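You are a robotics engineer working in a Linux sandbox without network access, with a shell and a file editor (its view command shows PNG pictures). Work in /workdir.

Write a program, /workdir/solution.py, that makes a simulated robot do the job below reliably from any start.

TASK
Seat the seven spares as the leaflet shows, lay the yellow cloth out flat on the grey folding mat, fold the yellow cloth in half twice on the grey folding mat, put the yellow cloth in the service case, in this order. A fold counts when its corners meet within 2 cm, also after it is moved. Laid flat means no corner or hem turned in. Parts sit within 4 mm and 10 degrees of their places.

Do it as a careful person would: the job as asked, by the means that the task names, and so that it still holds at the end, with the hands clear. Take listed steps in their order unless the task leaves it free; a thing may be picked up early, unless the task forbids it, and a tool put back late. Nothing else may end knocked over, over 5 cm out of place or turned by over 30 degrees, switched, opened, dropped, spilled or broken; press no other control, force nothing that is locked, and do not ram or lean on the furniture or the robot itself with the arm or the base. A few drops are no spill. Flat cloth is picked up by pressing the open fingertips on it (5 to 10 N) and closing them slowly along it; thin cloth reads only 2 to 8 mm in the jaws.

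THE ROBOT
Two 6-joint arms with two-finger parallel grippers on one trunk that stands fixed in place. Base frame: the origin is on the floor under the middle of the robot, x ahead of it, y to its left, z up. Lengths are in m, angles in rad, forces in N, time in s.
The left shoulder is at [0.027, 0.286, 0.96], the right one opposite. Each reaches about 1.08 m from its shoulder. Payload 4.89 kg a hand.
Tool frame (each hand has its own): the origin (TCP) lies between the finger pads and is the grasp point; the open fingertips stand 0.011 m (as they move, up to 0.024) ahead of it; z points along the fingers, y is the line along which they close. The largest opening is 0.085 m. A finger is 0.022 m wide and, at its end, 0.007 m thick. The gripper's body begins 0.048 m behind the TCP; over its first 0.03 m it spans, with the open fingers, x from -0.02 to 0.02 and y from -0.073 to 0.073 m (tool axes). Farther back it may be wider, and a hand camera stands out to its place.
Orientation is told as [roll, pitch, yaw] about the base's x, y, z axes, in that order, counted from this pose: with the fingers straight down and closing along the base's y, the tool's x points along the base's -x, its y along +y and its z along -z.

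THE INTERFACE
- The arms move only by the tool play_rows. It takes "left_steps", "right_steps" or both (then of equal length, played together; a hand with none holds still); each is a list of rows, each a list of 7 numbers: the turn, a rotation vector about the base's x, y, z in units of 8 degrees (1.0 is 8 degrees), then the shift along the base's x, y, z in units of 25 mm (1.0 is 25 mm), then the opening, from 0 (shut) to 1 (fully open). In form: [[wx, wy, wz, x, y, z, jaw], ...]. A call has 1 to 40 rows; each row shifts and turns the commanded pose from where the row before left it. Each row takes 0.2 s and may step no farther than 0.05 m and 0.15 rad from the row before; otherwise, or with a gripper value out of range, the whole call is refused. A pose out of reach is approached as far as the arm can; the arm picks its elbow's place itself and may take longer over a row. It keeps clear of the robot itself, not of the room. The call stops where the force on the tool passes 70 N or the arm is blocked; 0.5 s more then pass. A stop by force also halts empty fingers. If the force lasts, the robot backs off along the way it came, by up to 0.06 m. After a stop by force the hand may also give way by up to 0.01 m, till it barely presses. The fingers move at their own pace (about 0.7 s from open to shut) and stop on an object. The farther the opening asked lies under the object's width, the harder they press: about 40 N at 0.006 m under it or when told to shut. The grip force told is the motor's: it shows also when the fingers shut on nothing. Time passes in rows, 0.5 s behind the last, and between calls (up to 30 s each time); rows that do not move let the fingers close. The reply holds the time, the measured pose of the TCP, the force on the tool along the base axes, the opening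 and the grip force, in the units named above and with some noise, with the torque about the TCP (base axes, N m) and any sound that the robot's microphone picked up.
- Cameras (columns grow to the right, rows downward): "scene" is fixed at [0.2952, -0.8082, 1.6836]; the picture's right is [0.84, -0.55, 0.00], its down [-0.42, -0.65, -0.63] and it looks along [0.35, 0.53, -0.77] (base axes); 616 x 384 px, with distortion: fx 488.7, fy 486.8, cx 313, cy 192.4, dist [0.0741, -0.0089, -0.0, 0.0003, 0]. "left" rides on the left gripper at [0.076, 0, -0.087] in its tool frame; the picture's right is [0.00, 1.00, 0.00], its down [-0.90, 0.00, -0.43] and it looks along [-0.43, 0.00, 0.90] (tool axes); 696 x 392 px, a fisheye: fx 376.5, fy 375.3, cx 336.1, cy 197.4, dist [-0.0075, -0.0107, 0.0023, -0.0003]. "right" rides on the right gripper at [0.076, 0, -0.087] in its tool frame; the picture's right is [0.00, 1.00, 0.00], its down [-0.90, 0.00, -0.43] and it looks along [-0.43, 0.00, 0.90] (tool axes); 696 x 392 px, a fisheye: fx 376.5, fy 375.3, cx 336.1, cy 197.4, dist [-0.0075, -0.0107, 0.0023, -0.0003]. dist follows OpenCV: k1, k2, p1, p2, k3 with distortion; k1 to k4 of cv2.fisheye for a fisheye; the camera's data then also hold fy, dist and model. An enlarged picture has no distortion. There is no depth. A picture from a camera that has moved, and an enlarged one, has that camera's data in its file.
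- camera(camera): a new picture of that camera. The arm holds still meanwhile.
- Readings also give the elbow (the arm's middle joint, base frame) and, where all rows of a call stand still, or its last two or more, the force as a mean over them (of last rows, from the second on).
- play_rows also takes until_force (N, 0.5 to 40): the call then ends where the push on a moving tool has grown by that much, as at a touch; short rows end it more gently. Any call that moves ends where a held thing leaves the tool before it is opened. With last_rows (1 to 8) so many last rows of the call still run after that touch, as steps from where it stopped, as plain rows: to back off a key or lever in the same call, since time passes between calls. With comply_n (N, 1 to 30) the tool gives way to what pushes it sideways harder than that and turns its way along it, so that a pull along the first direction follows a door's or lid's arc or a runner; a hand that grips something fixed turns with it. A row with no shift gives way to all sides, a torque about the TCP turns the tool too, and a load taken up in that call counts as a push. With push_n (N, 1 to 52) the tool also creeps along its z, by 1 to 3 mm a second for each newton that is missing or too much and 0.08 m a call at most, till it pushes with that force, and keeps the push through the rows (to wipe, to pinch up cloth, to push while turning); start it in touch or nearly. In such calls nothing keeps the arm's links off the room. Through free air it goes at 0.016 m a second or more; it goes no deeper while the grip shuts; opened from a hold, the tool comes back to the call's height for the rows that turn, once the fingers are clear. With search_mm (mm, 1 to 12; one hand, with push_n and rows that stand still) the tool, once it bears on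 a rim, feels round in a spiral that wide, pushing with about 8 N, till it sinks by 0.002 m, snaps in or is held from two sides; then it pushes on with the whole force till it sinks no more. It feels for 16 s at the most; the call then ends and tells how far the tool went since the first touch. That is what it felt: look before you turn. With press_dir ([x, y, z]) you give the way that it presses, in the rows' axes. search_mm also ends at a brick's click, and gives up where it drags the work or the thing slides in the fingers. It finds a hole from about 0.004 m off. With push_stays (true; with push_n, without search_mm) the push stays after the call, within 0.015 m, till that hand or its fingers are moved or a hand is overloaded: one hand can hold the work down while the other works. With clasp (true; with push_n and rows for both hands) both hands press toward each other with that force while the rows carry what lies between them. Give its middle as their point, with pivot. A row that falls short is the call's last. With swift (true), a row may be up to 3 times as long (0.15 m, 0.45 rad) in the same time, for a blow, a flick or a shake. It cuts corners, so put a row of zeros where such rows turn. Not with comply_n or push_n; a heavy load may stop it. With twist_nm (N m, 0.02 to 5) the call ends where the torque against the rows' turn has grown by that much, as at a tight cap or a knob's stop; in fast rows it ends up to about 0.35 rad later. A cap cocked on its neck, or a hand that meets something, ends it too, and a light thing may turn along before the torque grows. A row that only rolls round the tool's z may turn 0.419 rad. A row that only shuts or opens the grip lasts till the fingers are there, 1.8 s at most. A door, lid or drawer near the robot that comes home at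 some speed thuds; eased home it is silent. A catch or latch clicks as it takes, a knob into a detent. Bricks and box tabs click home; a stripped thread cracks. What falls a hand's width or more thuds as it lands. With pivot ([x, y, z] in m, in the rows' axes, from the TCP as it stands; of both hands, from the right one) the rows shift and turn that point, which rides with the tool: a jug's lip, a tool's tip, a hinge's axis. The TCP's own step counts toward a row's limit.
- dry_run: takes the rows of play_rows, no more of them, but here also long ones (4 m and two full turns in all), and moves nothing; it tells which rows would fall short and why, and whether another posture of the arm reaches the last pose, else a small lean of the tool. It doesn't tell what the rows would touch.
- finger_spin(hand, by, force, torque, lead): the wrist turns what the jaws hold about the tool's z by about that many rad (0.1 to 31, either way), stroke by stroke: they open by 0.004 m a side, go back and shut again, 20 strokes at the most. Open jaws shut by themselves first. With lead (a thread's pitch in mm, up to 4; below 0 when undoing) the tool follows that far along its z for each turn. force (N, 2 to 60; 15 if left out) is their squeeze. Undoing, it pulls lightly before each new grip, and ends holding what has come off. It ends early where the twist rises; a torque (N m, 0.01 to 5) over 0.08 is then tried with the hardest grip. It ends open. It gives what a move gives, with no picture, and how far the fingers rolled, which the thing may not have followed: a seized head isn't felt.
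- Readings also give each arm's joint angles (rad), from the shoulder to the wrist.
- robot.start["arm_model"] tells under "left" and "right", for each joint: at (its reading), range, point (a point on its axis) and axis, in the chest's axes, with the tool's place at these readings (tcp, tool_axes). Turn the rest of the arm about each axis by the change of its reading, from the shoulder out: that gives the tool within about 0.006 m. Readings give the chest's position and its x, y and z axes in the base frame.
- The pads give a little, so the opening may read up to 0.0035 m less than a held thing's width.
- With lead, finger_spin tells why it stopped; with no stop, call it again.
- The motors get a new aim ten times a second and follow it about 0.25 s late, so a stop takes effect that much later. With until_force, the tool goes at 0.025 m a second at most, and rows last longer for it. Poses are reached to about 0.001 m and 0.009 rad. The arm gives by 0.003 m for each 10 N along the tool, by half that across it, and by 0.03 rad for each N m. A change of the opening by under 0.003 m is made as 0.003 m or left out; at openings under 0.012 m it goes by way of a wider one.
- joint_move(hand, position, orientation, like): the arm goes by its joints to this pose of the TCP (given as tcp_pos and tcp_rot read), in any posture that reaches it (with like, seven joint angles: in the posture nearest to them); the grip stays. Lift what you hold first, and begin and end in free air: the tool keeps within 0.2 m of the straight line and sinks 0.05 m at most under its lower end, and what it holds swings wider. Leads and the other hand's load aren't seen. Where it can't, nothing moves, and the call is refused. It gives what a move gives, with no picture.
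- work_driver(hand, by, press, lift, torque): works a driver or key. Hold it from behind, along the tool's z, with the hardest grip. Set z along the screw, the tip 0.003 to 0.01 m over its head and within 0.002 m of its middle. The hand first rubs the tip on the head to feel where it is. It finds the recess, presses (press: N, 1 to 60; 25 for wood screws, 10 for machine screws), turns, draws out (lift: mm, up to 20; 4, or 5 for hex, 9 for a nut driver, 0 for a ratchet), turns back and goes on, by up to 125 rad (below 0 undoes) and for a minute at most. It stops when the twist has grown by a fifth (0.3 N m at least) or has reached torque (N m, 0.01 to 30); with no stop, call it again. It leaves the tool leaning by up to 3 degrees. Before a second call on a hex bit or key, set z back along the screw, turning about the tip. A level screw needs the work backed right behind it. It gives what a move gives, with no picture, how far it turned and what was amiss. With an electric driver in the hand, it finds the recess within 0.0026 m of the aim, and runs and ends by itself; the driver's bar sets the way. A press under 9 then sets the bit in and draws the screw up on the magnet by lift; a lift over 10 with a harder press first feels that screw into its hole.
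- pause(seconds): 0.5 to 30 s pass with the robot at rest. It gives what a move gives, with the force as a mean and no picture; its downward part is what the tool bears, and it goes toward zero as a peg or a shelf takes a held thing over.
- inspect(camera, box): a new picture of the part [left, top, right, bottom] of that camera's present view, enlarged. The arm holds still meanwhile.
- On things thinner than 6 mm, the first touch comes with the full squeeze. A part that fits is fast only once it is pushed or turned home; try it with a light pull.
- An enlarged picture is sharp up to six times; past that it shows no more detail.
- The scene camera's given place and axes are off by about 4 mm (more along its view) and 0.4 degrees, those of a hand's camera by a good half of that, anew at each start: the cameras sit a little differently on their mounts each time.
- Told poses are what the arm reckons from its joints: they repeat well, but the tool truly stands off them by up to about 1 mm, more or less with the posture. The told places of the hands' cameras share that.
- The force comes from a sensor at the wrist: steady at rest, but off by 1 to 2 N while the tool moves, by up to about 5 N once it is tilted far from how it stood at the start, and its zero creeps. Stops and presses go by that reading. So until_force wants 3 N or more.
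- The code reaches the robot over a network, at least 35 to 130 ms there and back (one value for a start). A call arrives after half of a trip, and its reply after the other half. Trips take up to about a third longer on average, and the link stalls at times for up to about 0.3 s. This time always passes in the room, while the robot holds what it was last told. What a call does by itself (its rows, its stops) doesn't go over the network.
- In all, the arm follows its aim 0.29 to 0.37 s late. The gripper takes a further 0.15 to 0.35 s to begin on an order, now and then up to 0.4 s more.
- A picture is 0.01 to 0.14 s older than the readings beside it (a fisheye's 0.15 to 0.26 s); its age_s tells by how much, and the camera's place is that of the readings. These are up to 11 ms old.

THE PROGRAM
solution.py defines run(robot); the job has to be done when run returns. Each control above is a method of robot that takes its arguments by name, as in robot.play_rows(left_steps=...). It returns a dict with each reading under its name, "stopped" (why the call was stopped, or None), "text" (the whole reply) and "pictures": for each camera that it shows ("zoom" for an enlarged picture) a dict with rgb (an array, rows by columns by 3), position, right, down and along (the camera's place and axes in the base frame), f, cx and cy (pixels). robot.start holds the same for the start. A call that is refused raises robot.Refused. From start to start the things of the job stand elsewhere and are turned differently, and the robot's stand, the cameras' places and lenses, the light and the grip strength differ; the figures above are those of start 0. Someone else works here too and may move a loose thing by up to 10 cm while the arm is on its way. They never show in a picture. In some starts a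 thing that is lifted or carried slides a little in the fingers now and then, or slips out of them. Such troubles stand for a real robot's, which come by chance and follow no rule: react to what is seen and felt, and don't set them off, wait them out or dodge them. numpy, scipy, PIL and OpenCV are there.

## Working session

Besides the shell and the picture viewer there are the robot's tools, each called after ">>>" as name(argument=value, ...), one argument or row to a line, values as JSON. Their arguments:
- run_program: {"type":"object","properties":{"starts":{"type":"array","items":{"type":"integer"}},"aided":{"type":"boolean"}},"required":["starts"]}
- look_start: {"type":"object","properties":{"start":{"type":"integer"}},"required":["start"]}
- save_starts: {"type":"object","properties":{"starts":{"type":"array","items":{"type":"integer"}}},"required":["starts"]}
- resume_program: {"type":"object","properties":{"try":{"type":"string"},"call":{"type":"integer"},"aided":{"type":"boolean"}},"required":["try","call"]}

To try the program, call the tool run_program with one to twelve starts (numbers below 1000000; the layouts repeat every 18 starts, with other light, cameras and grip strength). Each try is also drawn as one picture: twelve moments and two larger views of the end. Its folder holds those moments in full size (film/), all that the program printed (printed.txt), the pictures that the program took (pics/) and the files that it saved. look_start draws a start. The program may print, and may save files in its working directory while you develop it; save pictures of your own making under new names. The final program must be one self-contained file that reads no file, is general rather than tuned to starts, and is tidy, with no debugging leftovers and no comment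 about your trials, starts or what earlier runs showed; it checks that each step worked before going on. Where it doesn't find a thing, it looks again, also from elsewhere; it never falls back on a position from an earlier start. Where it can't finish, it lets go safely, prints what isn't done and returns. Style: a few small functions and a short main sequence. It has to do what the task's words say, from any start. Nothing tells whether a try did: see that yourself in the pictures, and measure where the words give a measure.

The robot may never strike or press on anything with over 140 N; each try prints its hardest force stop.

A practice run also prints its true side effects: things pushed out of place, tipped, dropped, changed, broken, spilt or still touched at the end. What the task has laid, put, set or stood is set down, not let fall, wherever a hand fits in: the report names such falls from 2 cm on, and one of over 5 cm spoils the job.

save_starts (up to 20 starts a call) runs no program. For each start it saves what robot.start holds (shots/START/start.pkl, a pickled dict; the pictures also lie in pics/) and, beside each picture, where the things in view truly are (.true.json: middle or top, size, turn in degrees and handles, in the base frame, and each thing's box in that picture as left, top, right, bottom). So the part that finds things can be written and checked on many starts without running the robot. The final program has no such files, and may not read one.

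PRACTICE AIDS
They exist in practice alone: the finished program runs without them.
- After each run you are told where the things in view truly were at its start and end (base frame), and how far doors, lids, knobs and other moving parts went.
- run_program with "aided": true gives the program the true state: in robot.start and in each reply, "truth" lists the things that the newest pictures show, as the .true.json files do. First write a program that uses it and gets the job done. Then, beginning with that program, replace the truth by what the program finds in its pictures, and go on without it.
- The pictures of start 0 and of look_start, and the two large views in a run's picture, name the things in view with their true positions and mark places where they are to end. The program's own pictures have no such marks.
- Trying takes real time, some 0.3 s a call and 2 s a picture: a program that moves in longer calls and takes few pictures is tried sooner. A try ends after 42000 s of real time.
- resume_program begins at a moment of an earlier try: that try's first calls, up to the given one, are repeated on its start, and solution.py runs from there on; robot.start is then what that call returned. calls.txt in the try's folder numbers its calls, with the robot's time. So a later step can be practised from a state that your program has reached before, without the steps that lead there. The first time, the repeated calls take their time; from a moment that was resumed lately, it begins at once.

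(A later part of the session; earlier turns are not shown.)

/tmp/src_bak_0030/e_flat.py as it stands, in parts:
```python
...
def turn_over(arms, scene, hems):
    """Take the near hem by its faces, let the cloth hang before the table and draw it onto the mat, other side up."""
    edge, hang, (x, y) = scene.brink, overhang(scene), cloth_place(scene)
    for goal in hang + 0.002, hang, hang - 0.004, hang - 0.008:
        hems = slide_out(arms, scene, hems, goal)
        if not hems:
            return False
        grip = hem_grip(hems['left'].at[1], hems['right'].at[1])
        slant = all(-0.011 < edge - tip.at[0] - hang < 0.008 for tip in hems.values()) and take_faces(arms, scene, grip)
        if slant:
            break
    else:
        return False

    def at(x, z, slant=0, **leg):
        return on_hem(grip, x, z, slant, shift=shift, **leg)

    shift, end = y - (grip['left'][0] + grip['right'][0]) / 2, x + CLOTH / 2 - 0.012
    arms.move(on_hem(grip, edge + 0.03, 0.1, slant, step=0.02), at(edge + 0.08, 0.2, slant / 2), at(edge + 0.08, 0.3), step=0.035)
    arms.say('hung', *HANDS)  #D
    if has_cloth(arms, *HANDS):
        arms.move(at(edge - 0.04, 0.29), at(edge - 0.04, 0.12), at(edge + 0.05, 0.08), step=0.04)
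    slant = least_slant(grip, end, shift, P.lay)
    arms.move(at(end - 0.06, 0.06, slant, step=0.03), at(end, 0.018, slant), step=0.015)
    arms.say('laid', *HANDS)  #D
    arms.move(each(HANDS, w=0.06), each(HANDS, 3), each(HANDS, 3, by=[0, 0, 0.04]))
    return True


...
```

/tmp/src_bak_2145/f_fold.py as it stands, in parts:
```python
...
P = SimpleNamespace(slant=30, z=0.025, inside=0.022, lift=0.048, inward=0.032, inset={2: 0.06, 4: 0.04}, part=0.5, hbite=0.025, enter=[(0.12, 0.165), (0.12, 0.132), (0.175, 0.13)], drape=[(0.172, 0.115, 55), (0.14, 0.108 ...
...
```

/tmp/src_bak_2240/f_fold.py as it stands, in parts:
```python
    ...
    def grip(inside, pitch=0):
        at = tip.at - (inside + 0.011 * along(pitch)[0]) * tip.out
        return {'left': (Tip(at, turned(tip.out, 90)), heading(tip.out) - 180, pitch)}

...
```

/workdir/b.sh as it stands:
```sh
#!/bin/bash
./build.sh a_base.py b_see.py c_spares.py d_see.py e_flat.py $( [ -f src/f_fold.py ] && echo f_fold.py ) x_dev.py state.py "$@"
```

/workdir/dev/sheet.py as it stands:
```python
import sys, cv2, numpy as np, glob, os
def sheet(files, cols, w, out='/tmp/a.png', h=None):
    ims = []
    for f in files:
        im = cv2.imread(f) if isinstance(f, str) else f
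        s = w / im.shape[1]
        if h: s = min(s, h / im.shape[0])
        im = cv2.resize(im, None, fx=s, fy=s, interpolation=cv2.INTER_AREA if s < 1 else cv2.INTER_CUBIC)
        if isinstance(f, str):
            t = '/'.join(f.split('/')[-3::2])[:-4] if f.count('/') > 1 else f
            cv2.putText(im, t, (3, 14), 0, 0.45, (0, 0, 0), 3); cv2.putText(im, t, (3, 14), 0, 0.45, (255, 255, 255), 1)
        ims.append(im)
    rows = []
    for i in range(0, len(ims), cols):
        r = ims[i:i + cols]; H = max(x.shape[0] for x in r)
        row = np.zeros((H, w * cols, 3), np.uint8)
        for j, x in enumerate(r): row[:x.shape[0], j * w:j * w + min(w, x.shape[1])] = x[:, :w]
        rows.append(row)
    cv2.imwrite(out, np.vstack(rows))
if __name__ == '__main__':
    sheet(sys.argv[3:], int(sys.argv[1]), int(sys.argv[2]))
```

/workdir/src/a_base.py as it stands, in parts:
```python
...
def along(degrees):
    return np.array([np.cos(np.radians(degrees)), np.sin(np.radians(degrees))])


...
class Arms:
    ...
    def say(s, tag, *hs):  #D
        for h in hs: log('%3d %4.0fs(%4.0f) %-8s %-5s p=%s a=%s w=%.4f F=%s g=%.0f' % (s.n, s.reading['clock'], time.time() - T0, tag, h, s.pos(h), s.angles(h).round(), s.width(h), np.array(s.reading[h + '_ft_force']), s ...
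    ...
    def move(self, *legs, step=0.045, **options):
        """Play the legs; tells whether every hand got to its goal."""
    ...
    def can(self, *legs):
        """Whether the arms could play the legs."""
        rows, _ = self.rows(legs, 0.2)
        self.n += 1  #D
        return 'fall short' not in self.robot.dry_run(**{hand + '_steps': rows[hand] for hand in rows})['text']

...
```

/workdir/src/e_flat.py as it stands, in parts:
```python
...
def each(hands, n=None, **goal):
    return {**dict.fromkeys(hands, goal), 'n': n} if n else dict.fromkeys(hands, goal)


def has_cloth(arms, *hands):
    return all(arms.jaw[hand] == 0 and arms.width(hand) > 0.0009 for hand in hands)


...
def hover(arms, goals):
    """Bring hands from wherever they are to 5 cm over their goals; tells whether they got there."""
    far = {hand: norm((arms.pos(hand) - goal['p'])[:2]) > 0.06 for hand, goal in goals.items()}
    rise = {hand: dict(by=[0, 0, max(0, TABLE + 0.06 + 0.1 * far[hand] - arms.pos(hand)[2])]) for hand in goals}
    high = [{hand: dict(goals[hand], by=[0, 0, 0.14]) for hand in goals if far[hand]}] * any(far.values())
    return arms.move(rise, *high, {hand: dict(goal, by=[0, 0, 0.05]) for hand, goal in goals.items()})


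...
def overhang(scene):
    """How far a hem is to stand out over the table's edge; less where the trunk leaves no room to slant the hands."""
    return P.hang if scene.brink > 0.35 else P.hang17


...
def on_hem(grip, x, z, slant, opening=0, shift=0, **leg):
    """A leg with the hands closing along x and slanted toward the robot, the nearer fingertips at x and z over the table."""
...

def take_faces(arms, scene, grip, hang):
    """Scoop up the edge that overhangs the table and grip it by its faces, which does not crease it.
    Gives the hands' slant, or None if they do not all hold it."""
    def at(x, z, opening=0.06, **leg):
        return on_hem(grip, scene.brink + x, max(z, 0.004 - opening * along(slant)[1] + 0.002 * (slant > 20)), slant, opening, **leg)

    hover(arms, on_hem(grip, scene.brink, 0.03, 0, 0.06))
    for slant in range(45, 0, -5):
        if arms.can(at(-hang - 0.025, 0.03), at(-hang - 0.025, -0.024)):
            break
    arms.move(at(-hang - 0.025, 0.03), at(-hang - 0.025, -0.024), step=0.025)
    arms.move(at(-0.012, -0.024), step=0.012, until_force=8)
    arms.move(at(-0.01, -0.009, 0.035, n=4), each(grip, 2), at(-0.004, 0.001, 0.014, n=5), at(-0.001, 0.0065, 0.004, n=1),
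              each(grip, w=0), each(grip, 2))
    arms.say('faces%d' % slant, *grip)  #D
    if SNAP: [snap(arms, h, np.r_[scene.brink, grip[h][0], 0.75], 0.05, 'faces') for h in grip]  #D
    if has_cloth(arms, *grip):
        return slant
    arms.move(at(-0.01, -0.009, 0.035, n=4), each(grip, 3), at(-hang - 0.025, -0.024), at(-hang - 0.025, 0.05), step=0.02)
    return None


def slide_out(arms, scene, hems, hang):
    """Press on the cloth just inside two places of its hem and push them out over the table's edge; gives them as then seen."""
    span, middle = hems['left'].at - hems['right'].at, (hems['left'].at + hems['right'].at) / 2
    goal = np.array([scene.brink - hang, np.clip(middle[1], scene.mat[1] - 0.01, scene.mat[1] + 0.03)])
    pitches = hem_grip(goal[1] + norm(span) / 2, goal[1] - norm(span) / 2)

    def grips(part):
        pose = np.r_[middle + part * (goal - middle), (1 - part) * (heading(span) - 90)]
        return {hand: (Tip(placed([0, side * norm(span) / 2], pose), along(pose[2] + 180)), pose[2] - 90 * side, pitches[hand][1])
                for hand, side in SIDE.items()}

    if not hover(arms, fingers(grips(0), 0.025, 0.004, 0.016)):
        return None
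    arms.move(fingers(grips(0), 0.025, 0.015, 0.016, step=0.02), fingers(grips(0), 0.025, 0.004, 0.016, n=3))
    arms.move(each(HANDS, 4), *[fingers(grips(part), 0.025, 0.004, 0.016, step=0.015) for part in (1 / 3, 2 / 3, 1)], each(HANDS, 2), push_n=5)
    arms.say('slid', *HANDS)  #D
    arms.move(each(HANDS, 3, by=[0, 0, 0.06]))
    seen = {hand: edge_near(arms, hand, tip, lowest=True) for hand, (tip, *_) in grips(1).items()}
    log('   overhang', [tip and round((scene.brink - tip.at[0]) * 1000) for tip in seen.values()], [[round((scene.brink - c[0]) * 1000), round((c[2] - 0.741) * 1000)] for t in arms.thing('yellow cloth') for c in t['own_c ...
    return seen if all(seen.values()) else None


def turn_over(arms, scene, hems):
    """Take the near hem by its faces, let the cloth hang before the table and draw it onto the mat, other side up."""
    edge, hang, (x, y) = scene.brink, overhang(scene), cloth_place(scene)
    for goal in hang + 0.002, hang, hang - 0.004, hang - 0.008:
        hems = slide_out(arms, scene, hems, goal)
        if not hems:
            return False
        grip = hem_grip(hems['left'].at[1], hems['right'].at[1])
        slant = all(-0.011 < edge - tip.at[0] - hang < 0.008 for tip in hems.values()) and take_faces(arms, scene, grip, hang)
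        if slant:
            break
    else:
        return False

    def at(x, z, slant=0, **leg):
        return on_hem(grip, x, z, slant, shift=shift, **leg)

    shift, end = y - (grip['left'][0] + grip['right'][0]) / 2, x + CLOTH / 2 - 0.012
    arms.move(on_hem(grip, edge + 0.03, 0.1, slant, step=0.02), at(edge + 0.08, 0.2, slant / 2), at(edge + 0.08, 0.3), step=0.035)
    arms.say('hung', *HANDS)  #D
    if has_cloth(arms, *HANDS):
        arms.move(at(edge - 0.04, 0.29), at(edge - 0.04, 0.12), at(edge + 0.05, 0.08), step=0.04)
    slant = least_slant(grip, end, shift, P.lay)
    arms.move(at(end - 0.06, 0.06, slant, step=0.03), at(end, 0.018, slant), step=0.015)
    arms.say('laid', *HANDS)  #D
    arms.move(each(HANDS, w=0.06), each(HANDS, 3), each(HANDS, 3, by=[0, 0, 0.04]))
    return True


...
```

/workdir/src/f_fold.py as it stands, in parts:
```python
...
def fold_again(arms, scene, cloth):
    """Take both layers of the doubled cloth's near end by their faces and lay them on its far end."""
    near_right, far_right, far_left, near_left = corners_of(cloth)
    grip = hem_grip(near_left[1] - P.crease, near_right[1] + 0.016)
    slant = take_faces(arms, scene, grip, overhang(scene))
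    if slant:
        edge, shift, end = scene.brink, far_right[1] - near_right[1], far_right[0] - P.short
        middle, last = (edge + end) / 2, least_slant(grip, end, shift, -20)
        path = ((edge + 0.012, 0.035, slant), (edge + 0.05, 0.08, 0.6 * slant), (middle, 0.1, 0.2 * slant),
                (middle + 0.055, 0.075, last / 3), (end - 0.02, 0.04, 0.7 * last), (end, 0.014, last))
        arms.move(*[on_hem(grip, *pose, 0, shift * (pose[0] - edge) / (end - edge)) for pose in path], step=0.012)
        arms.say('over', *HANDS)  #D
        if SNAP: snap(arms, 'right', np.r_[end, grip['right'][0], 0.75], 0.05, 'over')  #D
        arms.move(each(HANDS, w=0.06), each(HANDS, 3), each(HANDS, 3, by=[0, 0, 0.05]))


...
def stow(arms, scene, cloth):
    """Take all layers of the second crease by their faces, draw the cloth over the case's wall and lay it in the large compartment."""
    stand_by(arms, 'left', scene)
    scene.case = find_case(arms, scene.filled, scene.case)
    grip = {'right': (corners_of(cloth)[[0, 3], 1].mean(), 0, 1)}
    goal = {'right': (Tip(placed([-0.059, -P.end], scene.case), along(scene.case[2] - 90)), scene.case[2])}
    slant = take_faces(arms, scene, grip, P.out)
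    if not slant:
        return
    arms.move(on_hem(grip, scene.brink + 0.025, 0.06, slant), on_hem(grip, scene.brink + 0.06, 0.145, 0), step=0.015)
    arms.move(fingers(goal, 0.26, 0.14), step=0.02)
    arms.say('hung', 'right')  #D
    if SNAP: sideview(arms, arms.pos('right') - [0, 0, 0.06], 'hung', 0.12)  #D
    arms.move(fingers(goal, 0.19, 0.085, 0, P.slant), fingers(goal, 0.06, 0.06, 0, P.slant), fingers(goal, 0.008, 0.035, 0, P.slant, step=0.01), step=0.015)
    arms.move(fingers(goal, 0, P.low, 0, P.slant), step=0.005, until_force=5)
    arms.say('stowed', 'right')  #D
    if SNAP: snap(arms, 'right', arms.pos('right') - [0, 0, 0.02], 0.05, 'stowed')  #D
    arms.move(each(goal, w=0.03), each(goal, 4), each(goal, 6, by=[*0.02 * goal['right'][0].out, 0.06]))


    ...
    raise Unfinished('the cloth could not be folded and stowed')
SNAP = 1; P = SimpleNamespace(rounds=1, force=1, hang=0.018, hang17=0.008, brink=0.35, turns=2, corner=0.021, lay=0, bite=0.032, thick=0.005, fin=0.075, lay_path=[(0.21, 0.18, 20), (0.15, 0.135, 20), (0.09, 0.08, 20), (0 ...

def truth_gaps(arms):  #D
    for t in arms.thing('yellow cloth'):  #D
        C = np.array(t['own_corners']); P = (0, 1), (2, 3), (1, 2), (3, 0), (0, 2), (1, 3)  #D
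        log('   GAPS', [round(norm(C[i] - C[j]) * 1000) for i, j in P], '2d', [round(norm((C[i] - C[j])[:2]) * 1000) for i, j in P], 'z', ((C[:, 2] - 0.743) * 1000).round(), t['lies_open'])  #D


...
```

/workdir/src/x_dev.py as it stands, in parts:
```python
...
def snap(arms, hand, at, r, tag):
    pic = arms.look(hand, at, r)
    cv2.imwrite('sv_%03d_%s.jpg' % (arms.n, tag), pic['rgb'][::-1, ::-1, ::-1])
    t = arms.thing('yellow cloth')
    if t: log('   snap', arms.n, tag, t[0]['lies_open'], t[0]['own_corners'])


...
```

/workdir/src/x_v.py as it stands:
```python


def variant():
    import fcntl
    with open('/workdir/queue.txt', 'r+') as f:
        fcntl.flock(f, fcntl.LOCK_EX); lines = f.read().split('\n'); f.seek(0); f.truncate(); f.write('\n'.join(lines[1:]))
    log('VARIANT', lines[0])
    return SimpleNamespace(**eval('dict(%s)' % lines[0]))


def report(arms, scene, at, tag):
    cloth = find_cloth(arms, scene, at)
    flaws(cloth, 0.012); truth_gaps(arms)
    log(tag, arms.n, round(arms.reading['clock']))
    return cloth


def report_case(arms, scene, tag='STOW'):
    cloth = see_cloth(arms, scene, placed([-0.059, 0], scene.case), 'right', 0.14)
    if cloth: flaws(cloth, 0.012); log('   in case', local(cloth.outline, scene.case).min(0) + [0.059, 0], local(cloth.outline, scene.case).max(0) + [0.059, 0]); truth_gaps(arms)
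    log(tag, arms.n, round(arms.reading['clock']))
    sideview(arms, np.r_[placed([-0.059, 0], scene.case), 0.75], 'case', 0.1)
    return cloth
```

View /tmp/a.png

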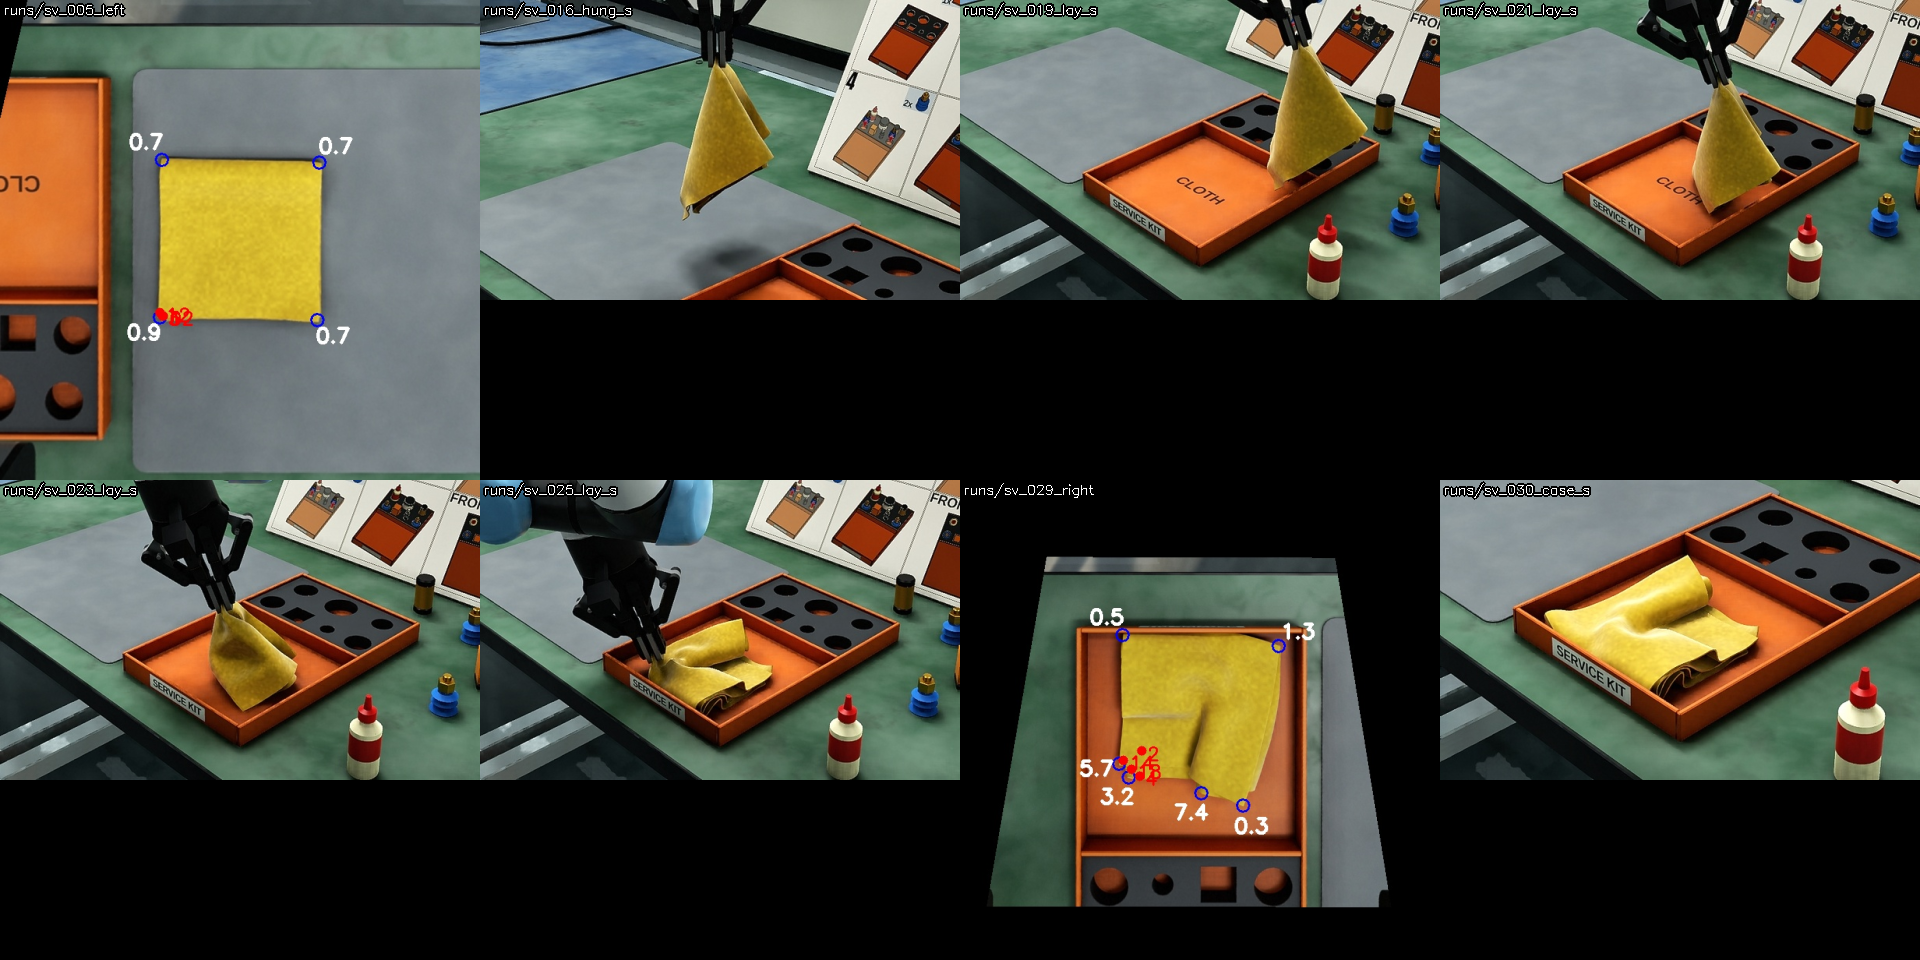

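```bash
cd /workdir && python3 - <<'E'
p='src/e_flat.py'; s=open(p).read()
a=s.index('def take_faces'); b=s.index('def slide_out')
s=s[:a]+'''def take_faces(arms, scene, grip, most=45):
    """Scoop up the edge that overhangs the table and grip it by its faces, which does not crease it.
    Gives the hands' slant, or None if they do not all hold it."""
    def at(x, z, opening=0.06, **leg):
        return on_hem(grip, scene.brink + x, max(z, 0.004 - opening * along(slant)[1] + 0.002 * (slant > 20)), slant, opening, **leg)

    hover(arms, on_hem(grip, scene.brink, 0.03, 0, 0.06))
    for slant in range(most, 0, -5):
        if arms.can(at(-0.043, 0.03), at(-0.043, -0.024)):
            break
    arms.move(at(-0.043, 0.03), at(-0.043, -0.024), step=0.025)
    arms.move(at(-0.012, -0.024), step=0.012, until_force=8)
    arms.move(at(-0.008, -0.009, n=3), at(-0.003, 0.002, n=3), at(0, P.lift, n=2))
    if SNAP > 1: [snap(arms, h, np.r_[scene.brink, grip[h][0], 0.75], 0.05, 'lifted') for h in grip]; truth_gaps(arms)  #D
    arms.move(at(0, P.lift, 0.03, n=4), at(0, P.lift, 0.014, n=4), at(0, P.lift, 0.004, n=1), each(grip, w=0), each(grip, 2))
    arms.say('faces%d' % slant, *grip)  #D
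    if SNAP: [snap(arms, h, np.r_[scene.brink, grip[h][0], 0.75], 0.05, 'faces') for h in grip]; truth_gaps(arms)  #D
    if has_cloth(arms, *grip):
        return slant
    arms.move(at(0, P.lift, n=4), each(grip, 3), at(-0.012, -0.012), at(-0.043, -0.012), at(-0.043, 0.05), step=0.02)
    return None


'''+s[b:]
s=s.replace("and take_faces(arms, scene, grip, hang)\n","and take_faces(arms, scene, grip)\n")
open(p,'w').write(s)
p='src/f_fold.py'; s=open(p).read()
s=s.replace("take_faces(arms, scene, grip, overhang(scene))","take_faces(arms, scene, grip)").replace("take_faces(arms, scene, grip, P.out)","take_faces(arms, scene, grip, P.most)")
s=s.replace("SNAP = 1; P = SimpleNamespace(","SNAP = 2; P = SimpleNamespace(most=65, lift=0.007, ")
open(p,'w').write(s)
E
./b.sh x_v.py m_h1.py && cat > queue.txt <<'E'
s=103, op='ds', most=65
s=103, op='ds', most=40, lift=0.01
E
```

```text
1745 solution.py
```

>>> resume_program(
  try="107_start103",
  call=216,
  aided=true,
)

```text
start 103: the program ran to its end; ended at 503 s after 53 calls; force stops 0; side effects: none; picture: runs/116_start103/film.png
truly, at the start (base frame, m): oil bottle middle [0.629, -0.302, 0.782], turned 110.0 degrees; grease pot middle [0.757, -0.445, 0.762], turned -88.0 degrees; filter cartridge middle [0.938, -0.156, 0.764], turned -130.0 degrees; spare relay middle [0.847, -0.306, 0.762], turned -53.0 degrees; shock absorber middle [0.693, -0.402, 0.77], turned -120.0 degrees; suction cup middle [0.921, -0.241, 0.761], turned -131.0 degrees; suction cup middle [0.77, -0.298, 0.761], turned 11.0 degrees; yellow cloth middle [0.667, 0.476, 0.757], its own corners [[0.698, 0.539, 0.741], [0.663, 0.471, 0.741], [0.618, 0.352, 0.748], [0.591, 0.523, 0.741]], 27% lying open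; grey folding mat top [0.738, 0.193, 0.742], turned -90.0 degrees; case top [0.661, -0.1, 0.744], turned -90.0 degrees; service case middle [0.72, -0.1, 0.752], turned -90.0 degrees
truly, at the end (base frame, m): oil bottle middle [0.629, -0.302, 0.782], turned 110.0 degrees; grease pot middle [0.757, -0.445, 0.762], turned -88.0 degrees; filter cartridge middle [0.938, -0.156, 0.764], turned -130.0 degrees; spare relay middle [0.847, -0.306, 0.762], turned -53.0 degrees; shock absorber middle [0.693, -0.402, 0.77], turned -120.0 degrees; suction cup middle [0.921, -0.241, 0.761], turned -131.0 degrees; suction cup middle [0.77, -0.298, 0.761], turned 11.0 degrees; yellow cloth middle [0.642, -0.065, 0.758], its own corners [[0.53, 0.034, 0.743], [0.617, 0.031, 0.746], [0.75, -0.061, 0.749], [0.731, -0.039, 0.745]], 37% lying open; grey folding mat top [0.738, 0.193, 0.742], turned -90.0 degrees; case top [0.661, -0.1, 0.744], turned -90.0 degrees; service case middle [0.72, -0.1, 0.752], turned -90.0 degrees; yellow plug middle [0.712, 0.864, 0.747], turned -90.0 degrees
```

>>> resume_program(
  try="107_start103",
  call=216,
  aided=true,
)

```text
start 103: the program ran to its end; ended at 502 s after 53 calls; force stops 0; side effects: none; picture: runs/117_start103/film.png
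truly, at the start (base frame, m): oil bottle middle [0.629, -0.302, 0.782], turned 110.0 degrees; grease pot middle [0.757, -0.445, 0.762], turned -88.0 degrees; filter cartridge middle [0.938, -0.156, 0.764], turned -130.0 degrees; spare relay middle [0.847, -0.306, 0.762], turned -53.0 degrees; shock absorber middle [0.693, -0.402, 0.77], turned -120.0 degrees; suction cup middle [0.921, -0.241, 0.761], turned -131.0 degrees; suction cup middle [0.77, -0.298, 0.761], turned 11.0 degrees; yellow cloth middle [0.667, 0.476, 0.757], its own corners [[0.698, 0.539, 0.741], [0.663, 0.471, 0.741], [0.618, 0.352, 0.748], [0.591, 0.523, 0.741]], 27% lying open; grey folding mat top [0.738, 0.193, 0.742], turned -90.0 degrees; case top [0.661, -0.1, 0.744], turned -90.0 degrees; service case middle [0.72, -0.1, 0.752], turned -90.0 degrees
truly, at the end (base frame, m): oil bottle middle [0.629, -0.302, 0.782], turned 110.0 degrees; grease pot middle [0.757, -0.445, 0.762], turned -88.0 degrees; filter cartridge middle [0.938, -0.156, 0.764], turned -130.0 degrees; spare relay middle [0.847, -0.306, 0.762], turned -53.0 degrees; shock absorber middle [0.693, -0.402, 0.77], turned -120.0 degrees; suction cup middle [0.921, -0.241, 0.761], turned -131.0 degrees; suction cup middle [0.77, -0.298, 0.761], turned 11.0 degrees; yellow cloth middle [0.655, -0.112, 0.748], its own corners [[0.701, -0.03, 0.745], [0.703, -0.034, 0.759], [0.733, -0.063, 0.751], [0.711, -0.043, 0.745]], 28% lying open; grey folding mat top [0.738, 0.193, 0.742], turned -90.0 degrees; case top [0.661, -0.1, 0.744], turned -90.0 degrees; service case middle [0.72, -0.1, 0.752], turned -90.0 degrees; yellow plug middle [0.712, 0.864, 0.747], turned -90.0 degrees
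```

```bash
cd /workdir && for r in runs/116_* runs/117_*; do grep -v "snap\|side \|cloth \|flaws" $r/log.txt | cut -c1-170; done; python3 dev/sheet.py 5 390 $(ls runs/116_*/sv_*.jpg runs/117_*/sv_*.jpg | grep "lifted\|faces\|hung\|right\|case")
```

```text
VARIANT s=103, op='ds', most=65
   GAPS [9, 13, 4, 3, 10, 12] 2d [1, 4, 4, 1, 4, 0] z [ 3. 12. 12.  0.] 0.26
START 5 432
   edge left [0.4]
 11  442s(  21) shut     left  p=[0.6582 0.1678 0.7673] a=[ 44.   0. -13.] w=0.0029 F=[ 0.9 -1.3  6.7] g=24
 12  444s(  27) pinch    left  p=[0.6568 0.1686 0.7741] a=[ 44.   0. -13.] w=0.0029 F=[ 0.9 -0.2 -0.1] g=24
   GAPS [11, 15, 6, 4, 12, 14] 2d [6, 10, 6, 0, 10, 6] z [ 4. 13. 11.  0.] 0.25
 17  448s(  48) drawn    left  p=[0.5236 0.2997 0.7789] a=[45. -0.  0.] w=0.0029 F=[ 1.  -0.3 -0.1] g=24
   GAPS [12, 15, 6, 4, 12, 16] 2d [6, 11, 5, 2, 10, 8] z [ 4. 14. 11.  0.] 0.25
   GAPS [11, 14, 7, 5, 12, 15] 2d [6, 9, 6, 2, 9, 7] z [ 4. 13. 11.  0.] 0.26
DRAWN 26 458
   out [0.023  0.0203]
   case 0.64 [ 0.7193 -0.1013 -0.111 ]
   GAPS [11, 15, 7, 4, 12, 15] 2d [6, 10, 6, 2, 9, 8] z [ 4. 13. 11.  0.] 0.25
 39  480s(  97) faces65  right p=[0.4977 0.2513 0.7595] a=[-90.  -0.  65.] w=0.0101 F=[2.  1.3 0.7] g=22
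   GAPS [11, 14, 6, 4, 11, 15] 2d [6, 9, 5, 2, 9, 8] z [ 4. 13. 11.  0.] 0.25
 43  488s( 122) hung     right p=[0.6613 0.1086 0.9066] a=[-0. -0. -0.] w=0.0094 F=[0.3 0.1 0.1] g=20
 46  495s( 144) stowed   right p=[ 0.6597 -0.1614  0.7792] a=[-0.  0. 25.] w=0.0094 F=[0.5 0.4 0.7] g=20
   in case [-0.1334 -0.0809] [0.0917 0.138 ]
   GAPS [87, 29, 162, 214, 240, 134] 2d [87, 29, 162, 214, 240, 134] z [0. 3. 6. 2.] 0.37
STOW 52 502
VARIANT s=103, op='ds', most=40, lift=0.01
   GAPS [9, 13, 4, 3, 10, 12] 2d [1, 4, 4, 1, 4, 0] z [ 3. 12. 12.  0.] 0.26
START 5 432
   edge left [0.4]
 11  442s(  25) shut     left  p=[0.6573 0.1681 0.7673] a=[ 44.   0. -14.] w=0.0032 F=[-0.1  0.   7.9] g=24
 12  443s(  30) pinch    left  p=[0.6565 0.1683 0.7743] a=[ 44.   0. -13.] w=0.0029 F=[ 0.9 -0.7 -0.7] g=24
   GAPS [12, 15, 7, 4, 13, 16] 2d [6, 11, 6, 1, 11, 7] z [ 4. 14. 10.  0.] 0.25
 17  448s(  55) drawn    left  p=[0.5231 0.3002 0.7799] a=[45. -0.  0.] w=0.0029 F=[ 1.  -0.2 -0.1] g=24
   GAPS [11, 16, 7, 5, 12, 16] 2d [7, 12, 6, 2, 11, 9] z [ 5. 14. 10.  0.] 0.25
   GAPS [9, 15, 6, 5, 11, 14] 2d [4, 10, 6, 2, 9, 6] z [ 5. 13. 11.  0.] 0.26
DRAWN 26 458
   out [0.0233 0.0189]
   case 0.64 [ 0.7193 -0.1061 -0.111 ]
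   GAPS [9, 14, 5, 5, 10, 14] 2d [4, 9, 5, 2, 8, 6] z [ 5. 13. 11.  0.] 0.24
 39  479s( 103) faces40  right p=[0.5054 0.2509 0.7696] a=[-90.   0.  40.] w=0.0079 F=[1.  1.3 1.1] g=22
   GAPS [10, 14, 7, 4, 11, 15] 2d [5, 9, 6, 2, 9, 7] z [ 4. 13. 11.  0.] 0.25
 43  486s( 126) hung     right p=[0.6611 0.1041 0.9064] a=[-0. -0.  0.] w=0.0032 F=[-0.3  0.3  0.3] g=11
 46  494s( 162) stowed   right p=[ 0.6607 -0.1666  0.78  ] a=[-0.  0. 25.] w=0.0032 F=[0.5 0.8 2.5] g=24
   in case [-0.0841 -0.0841] [0.076  0.0749]
   GAPS [15, 30, 42, 16, 46, 18] 2d [4, 30, 42, 16, 46, 12] z [ 2. 16.  8.  2.] 0.28
STOW 52 502
```

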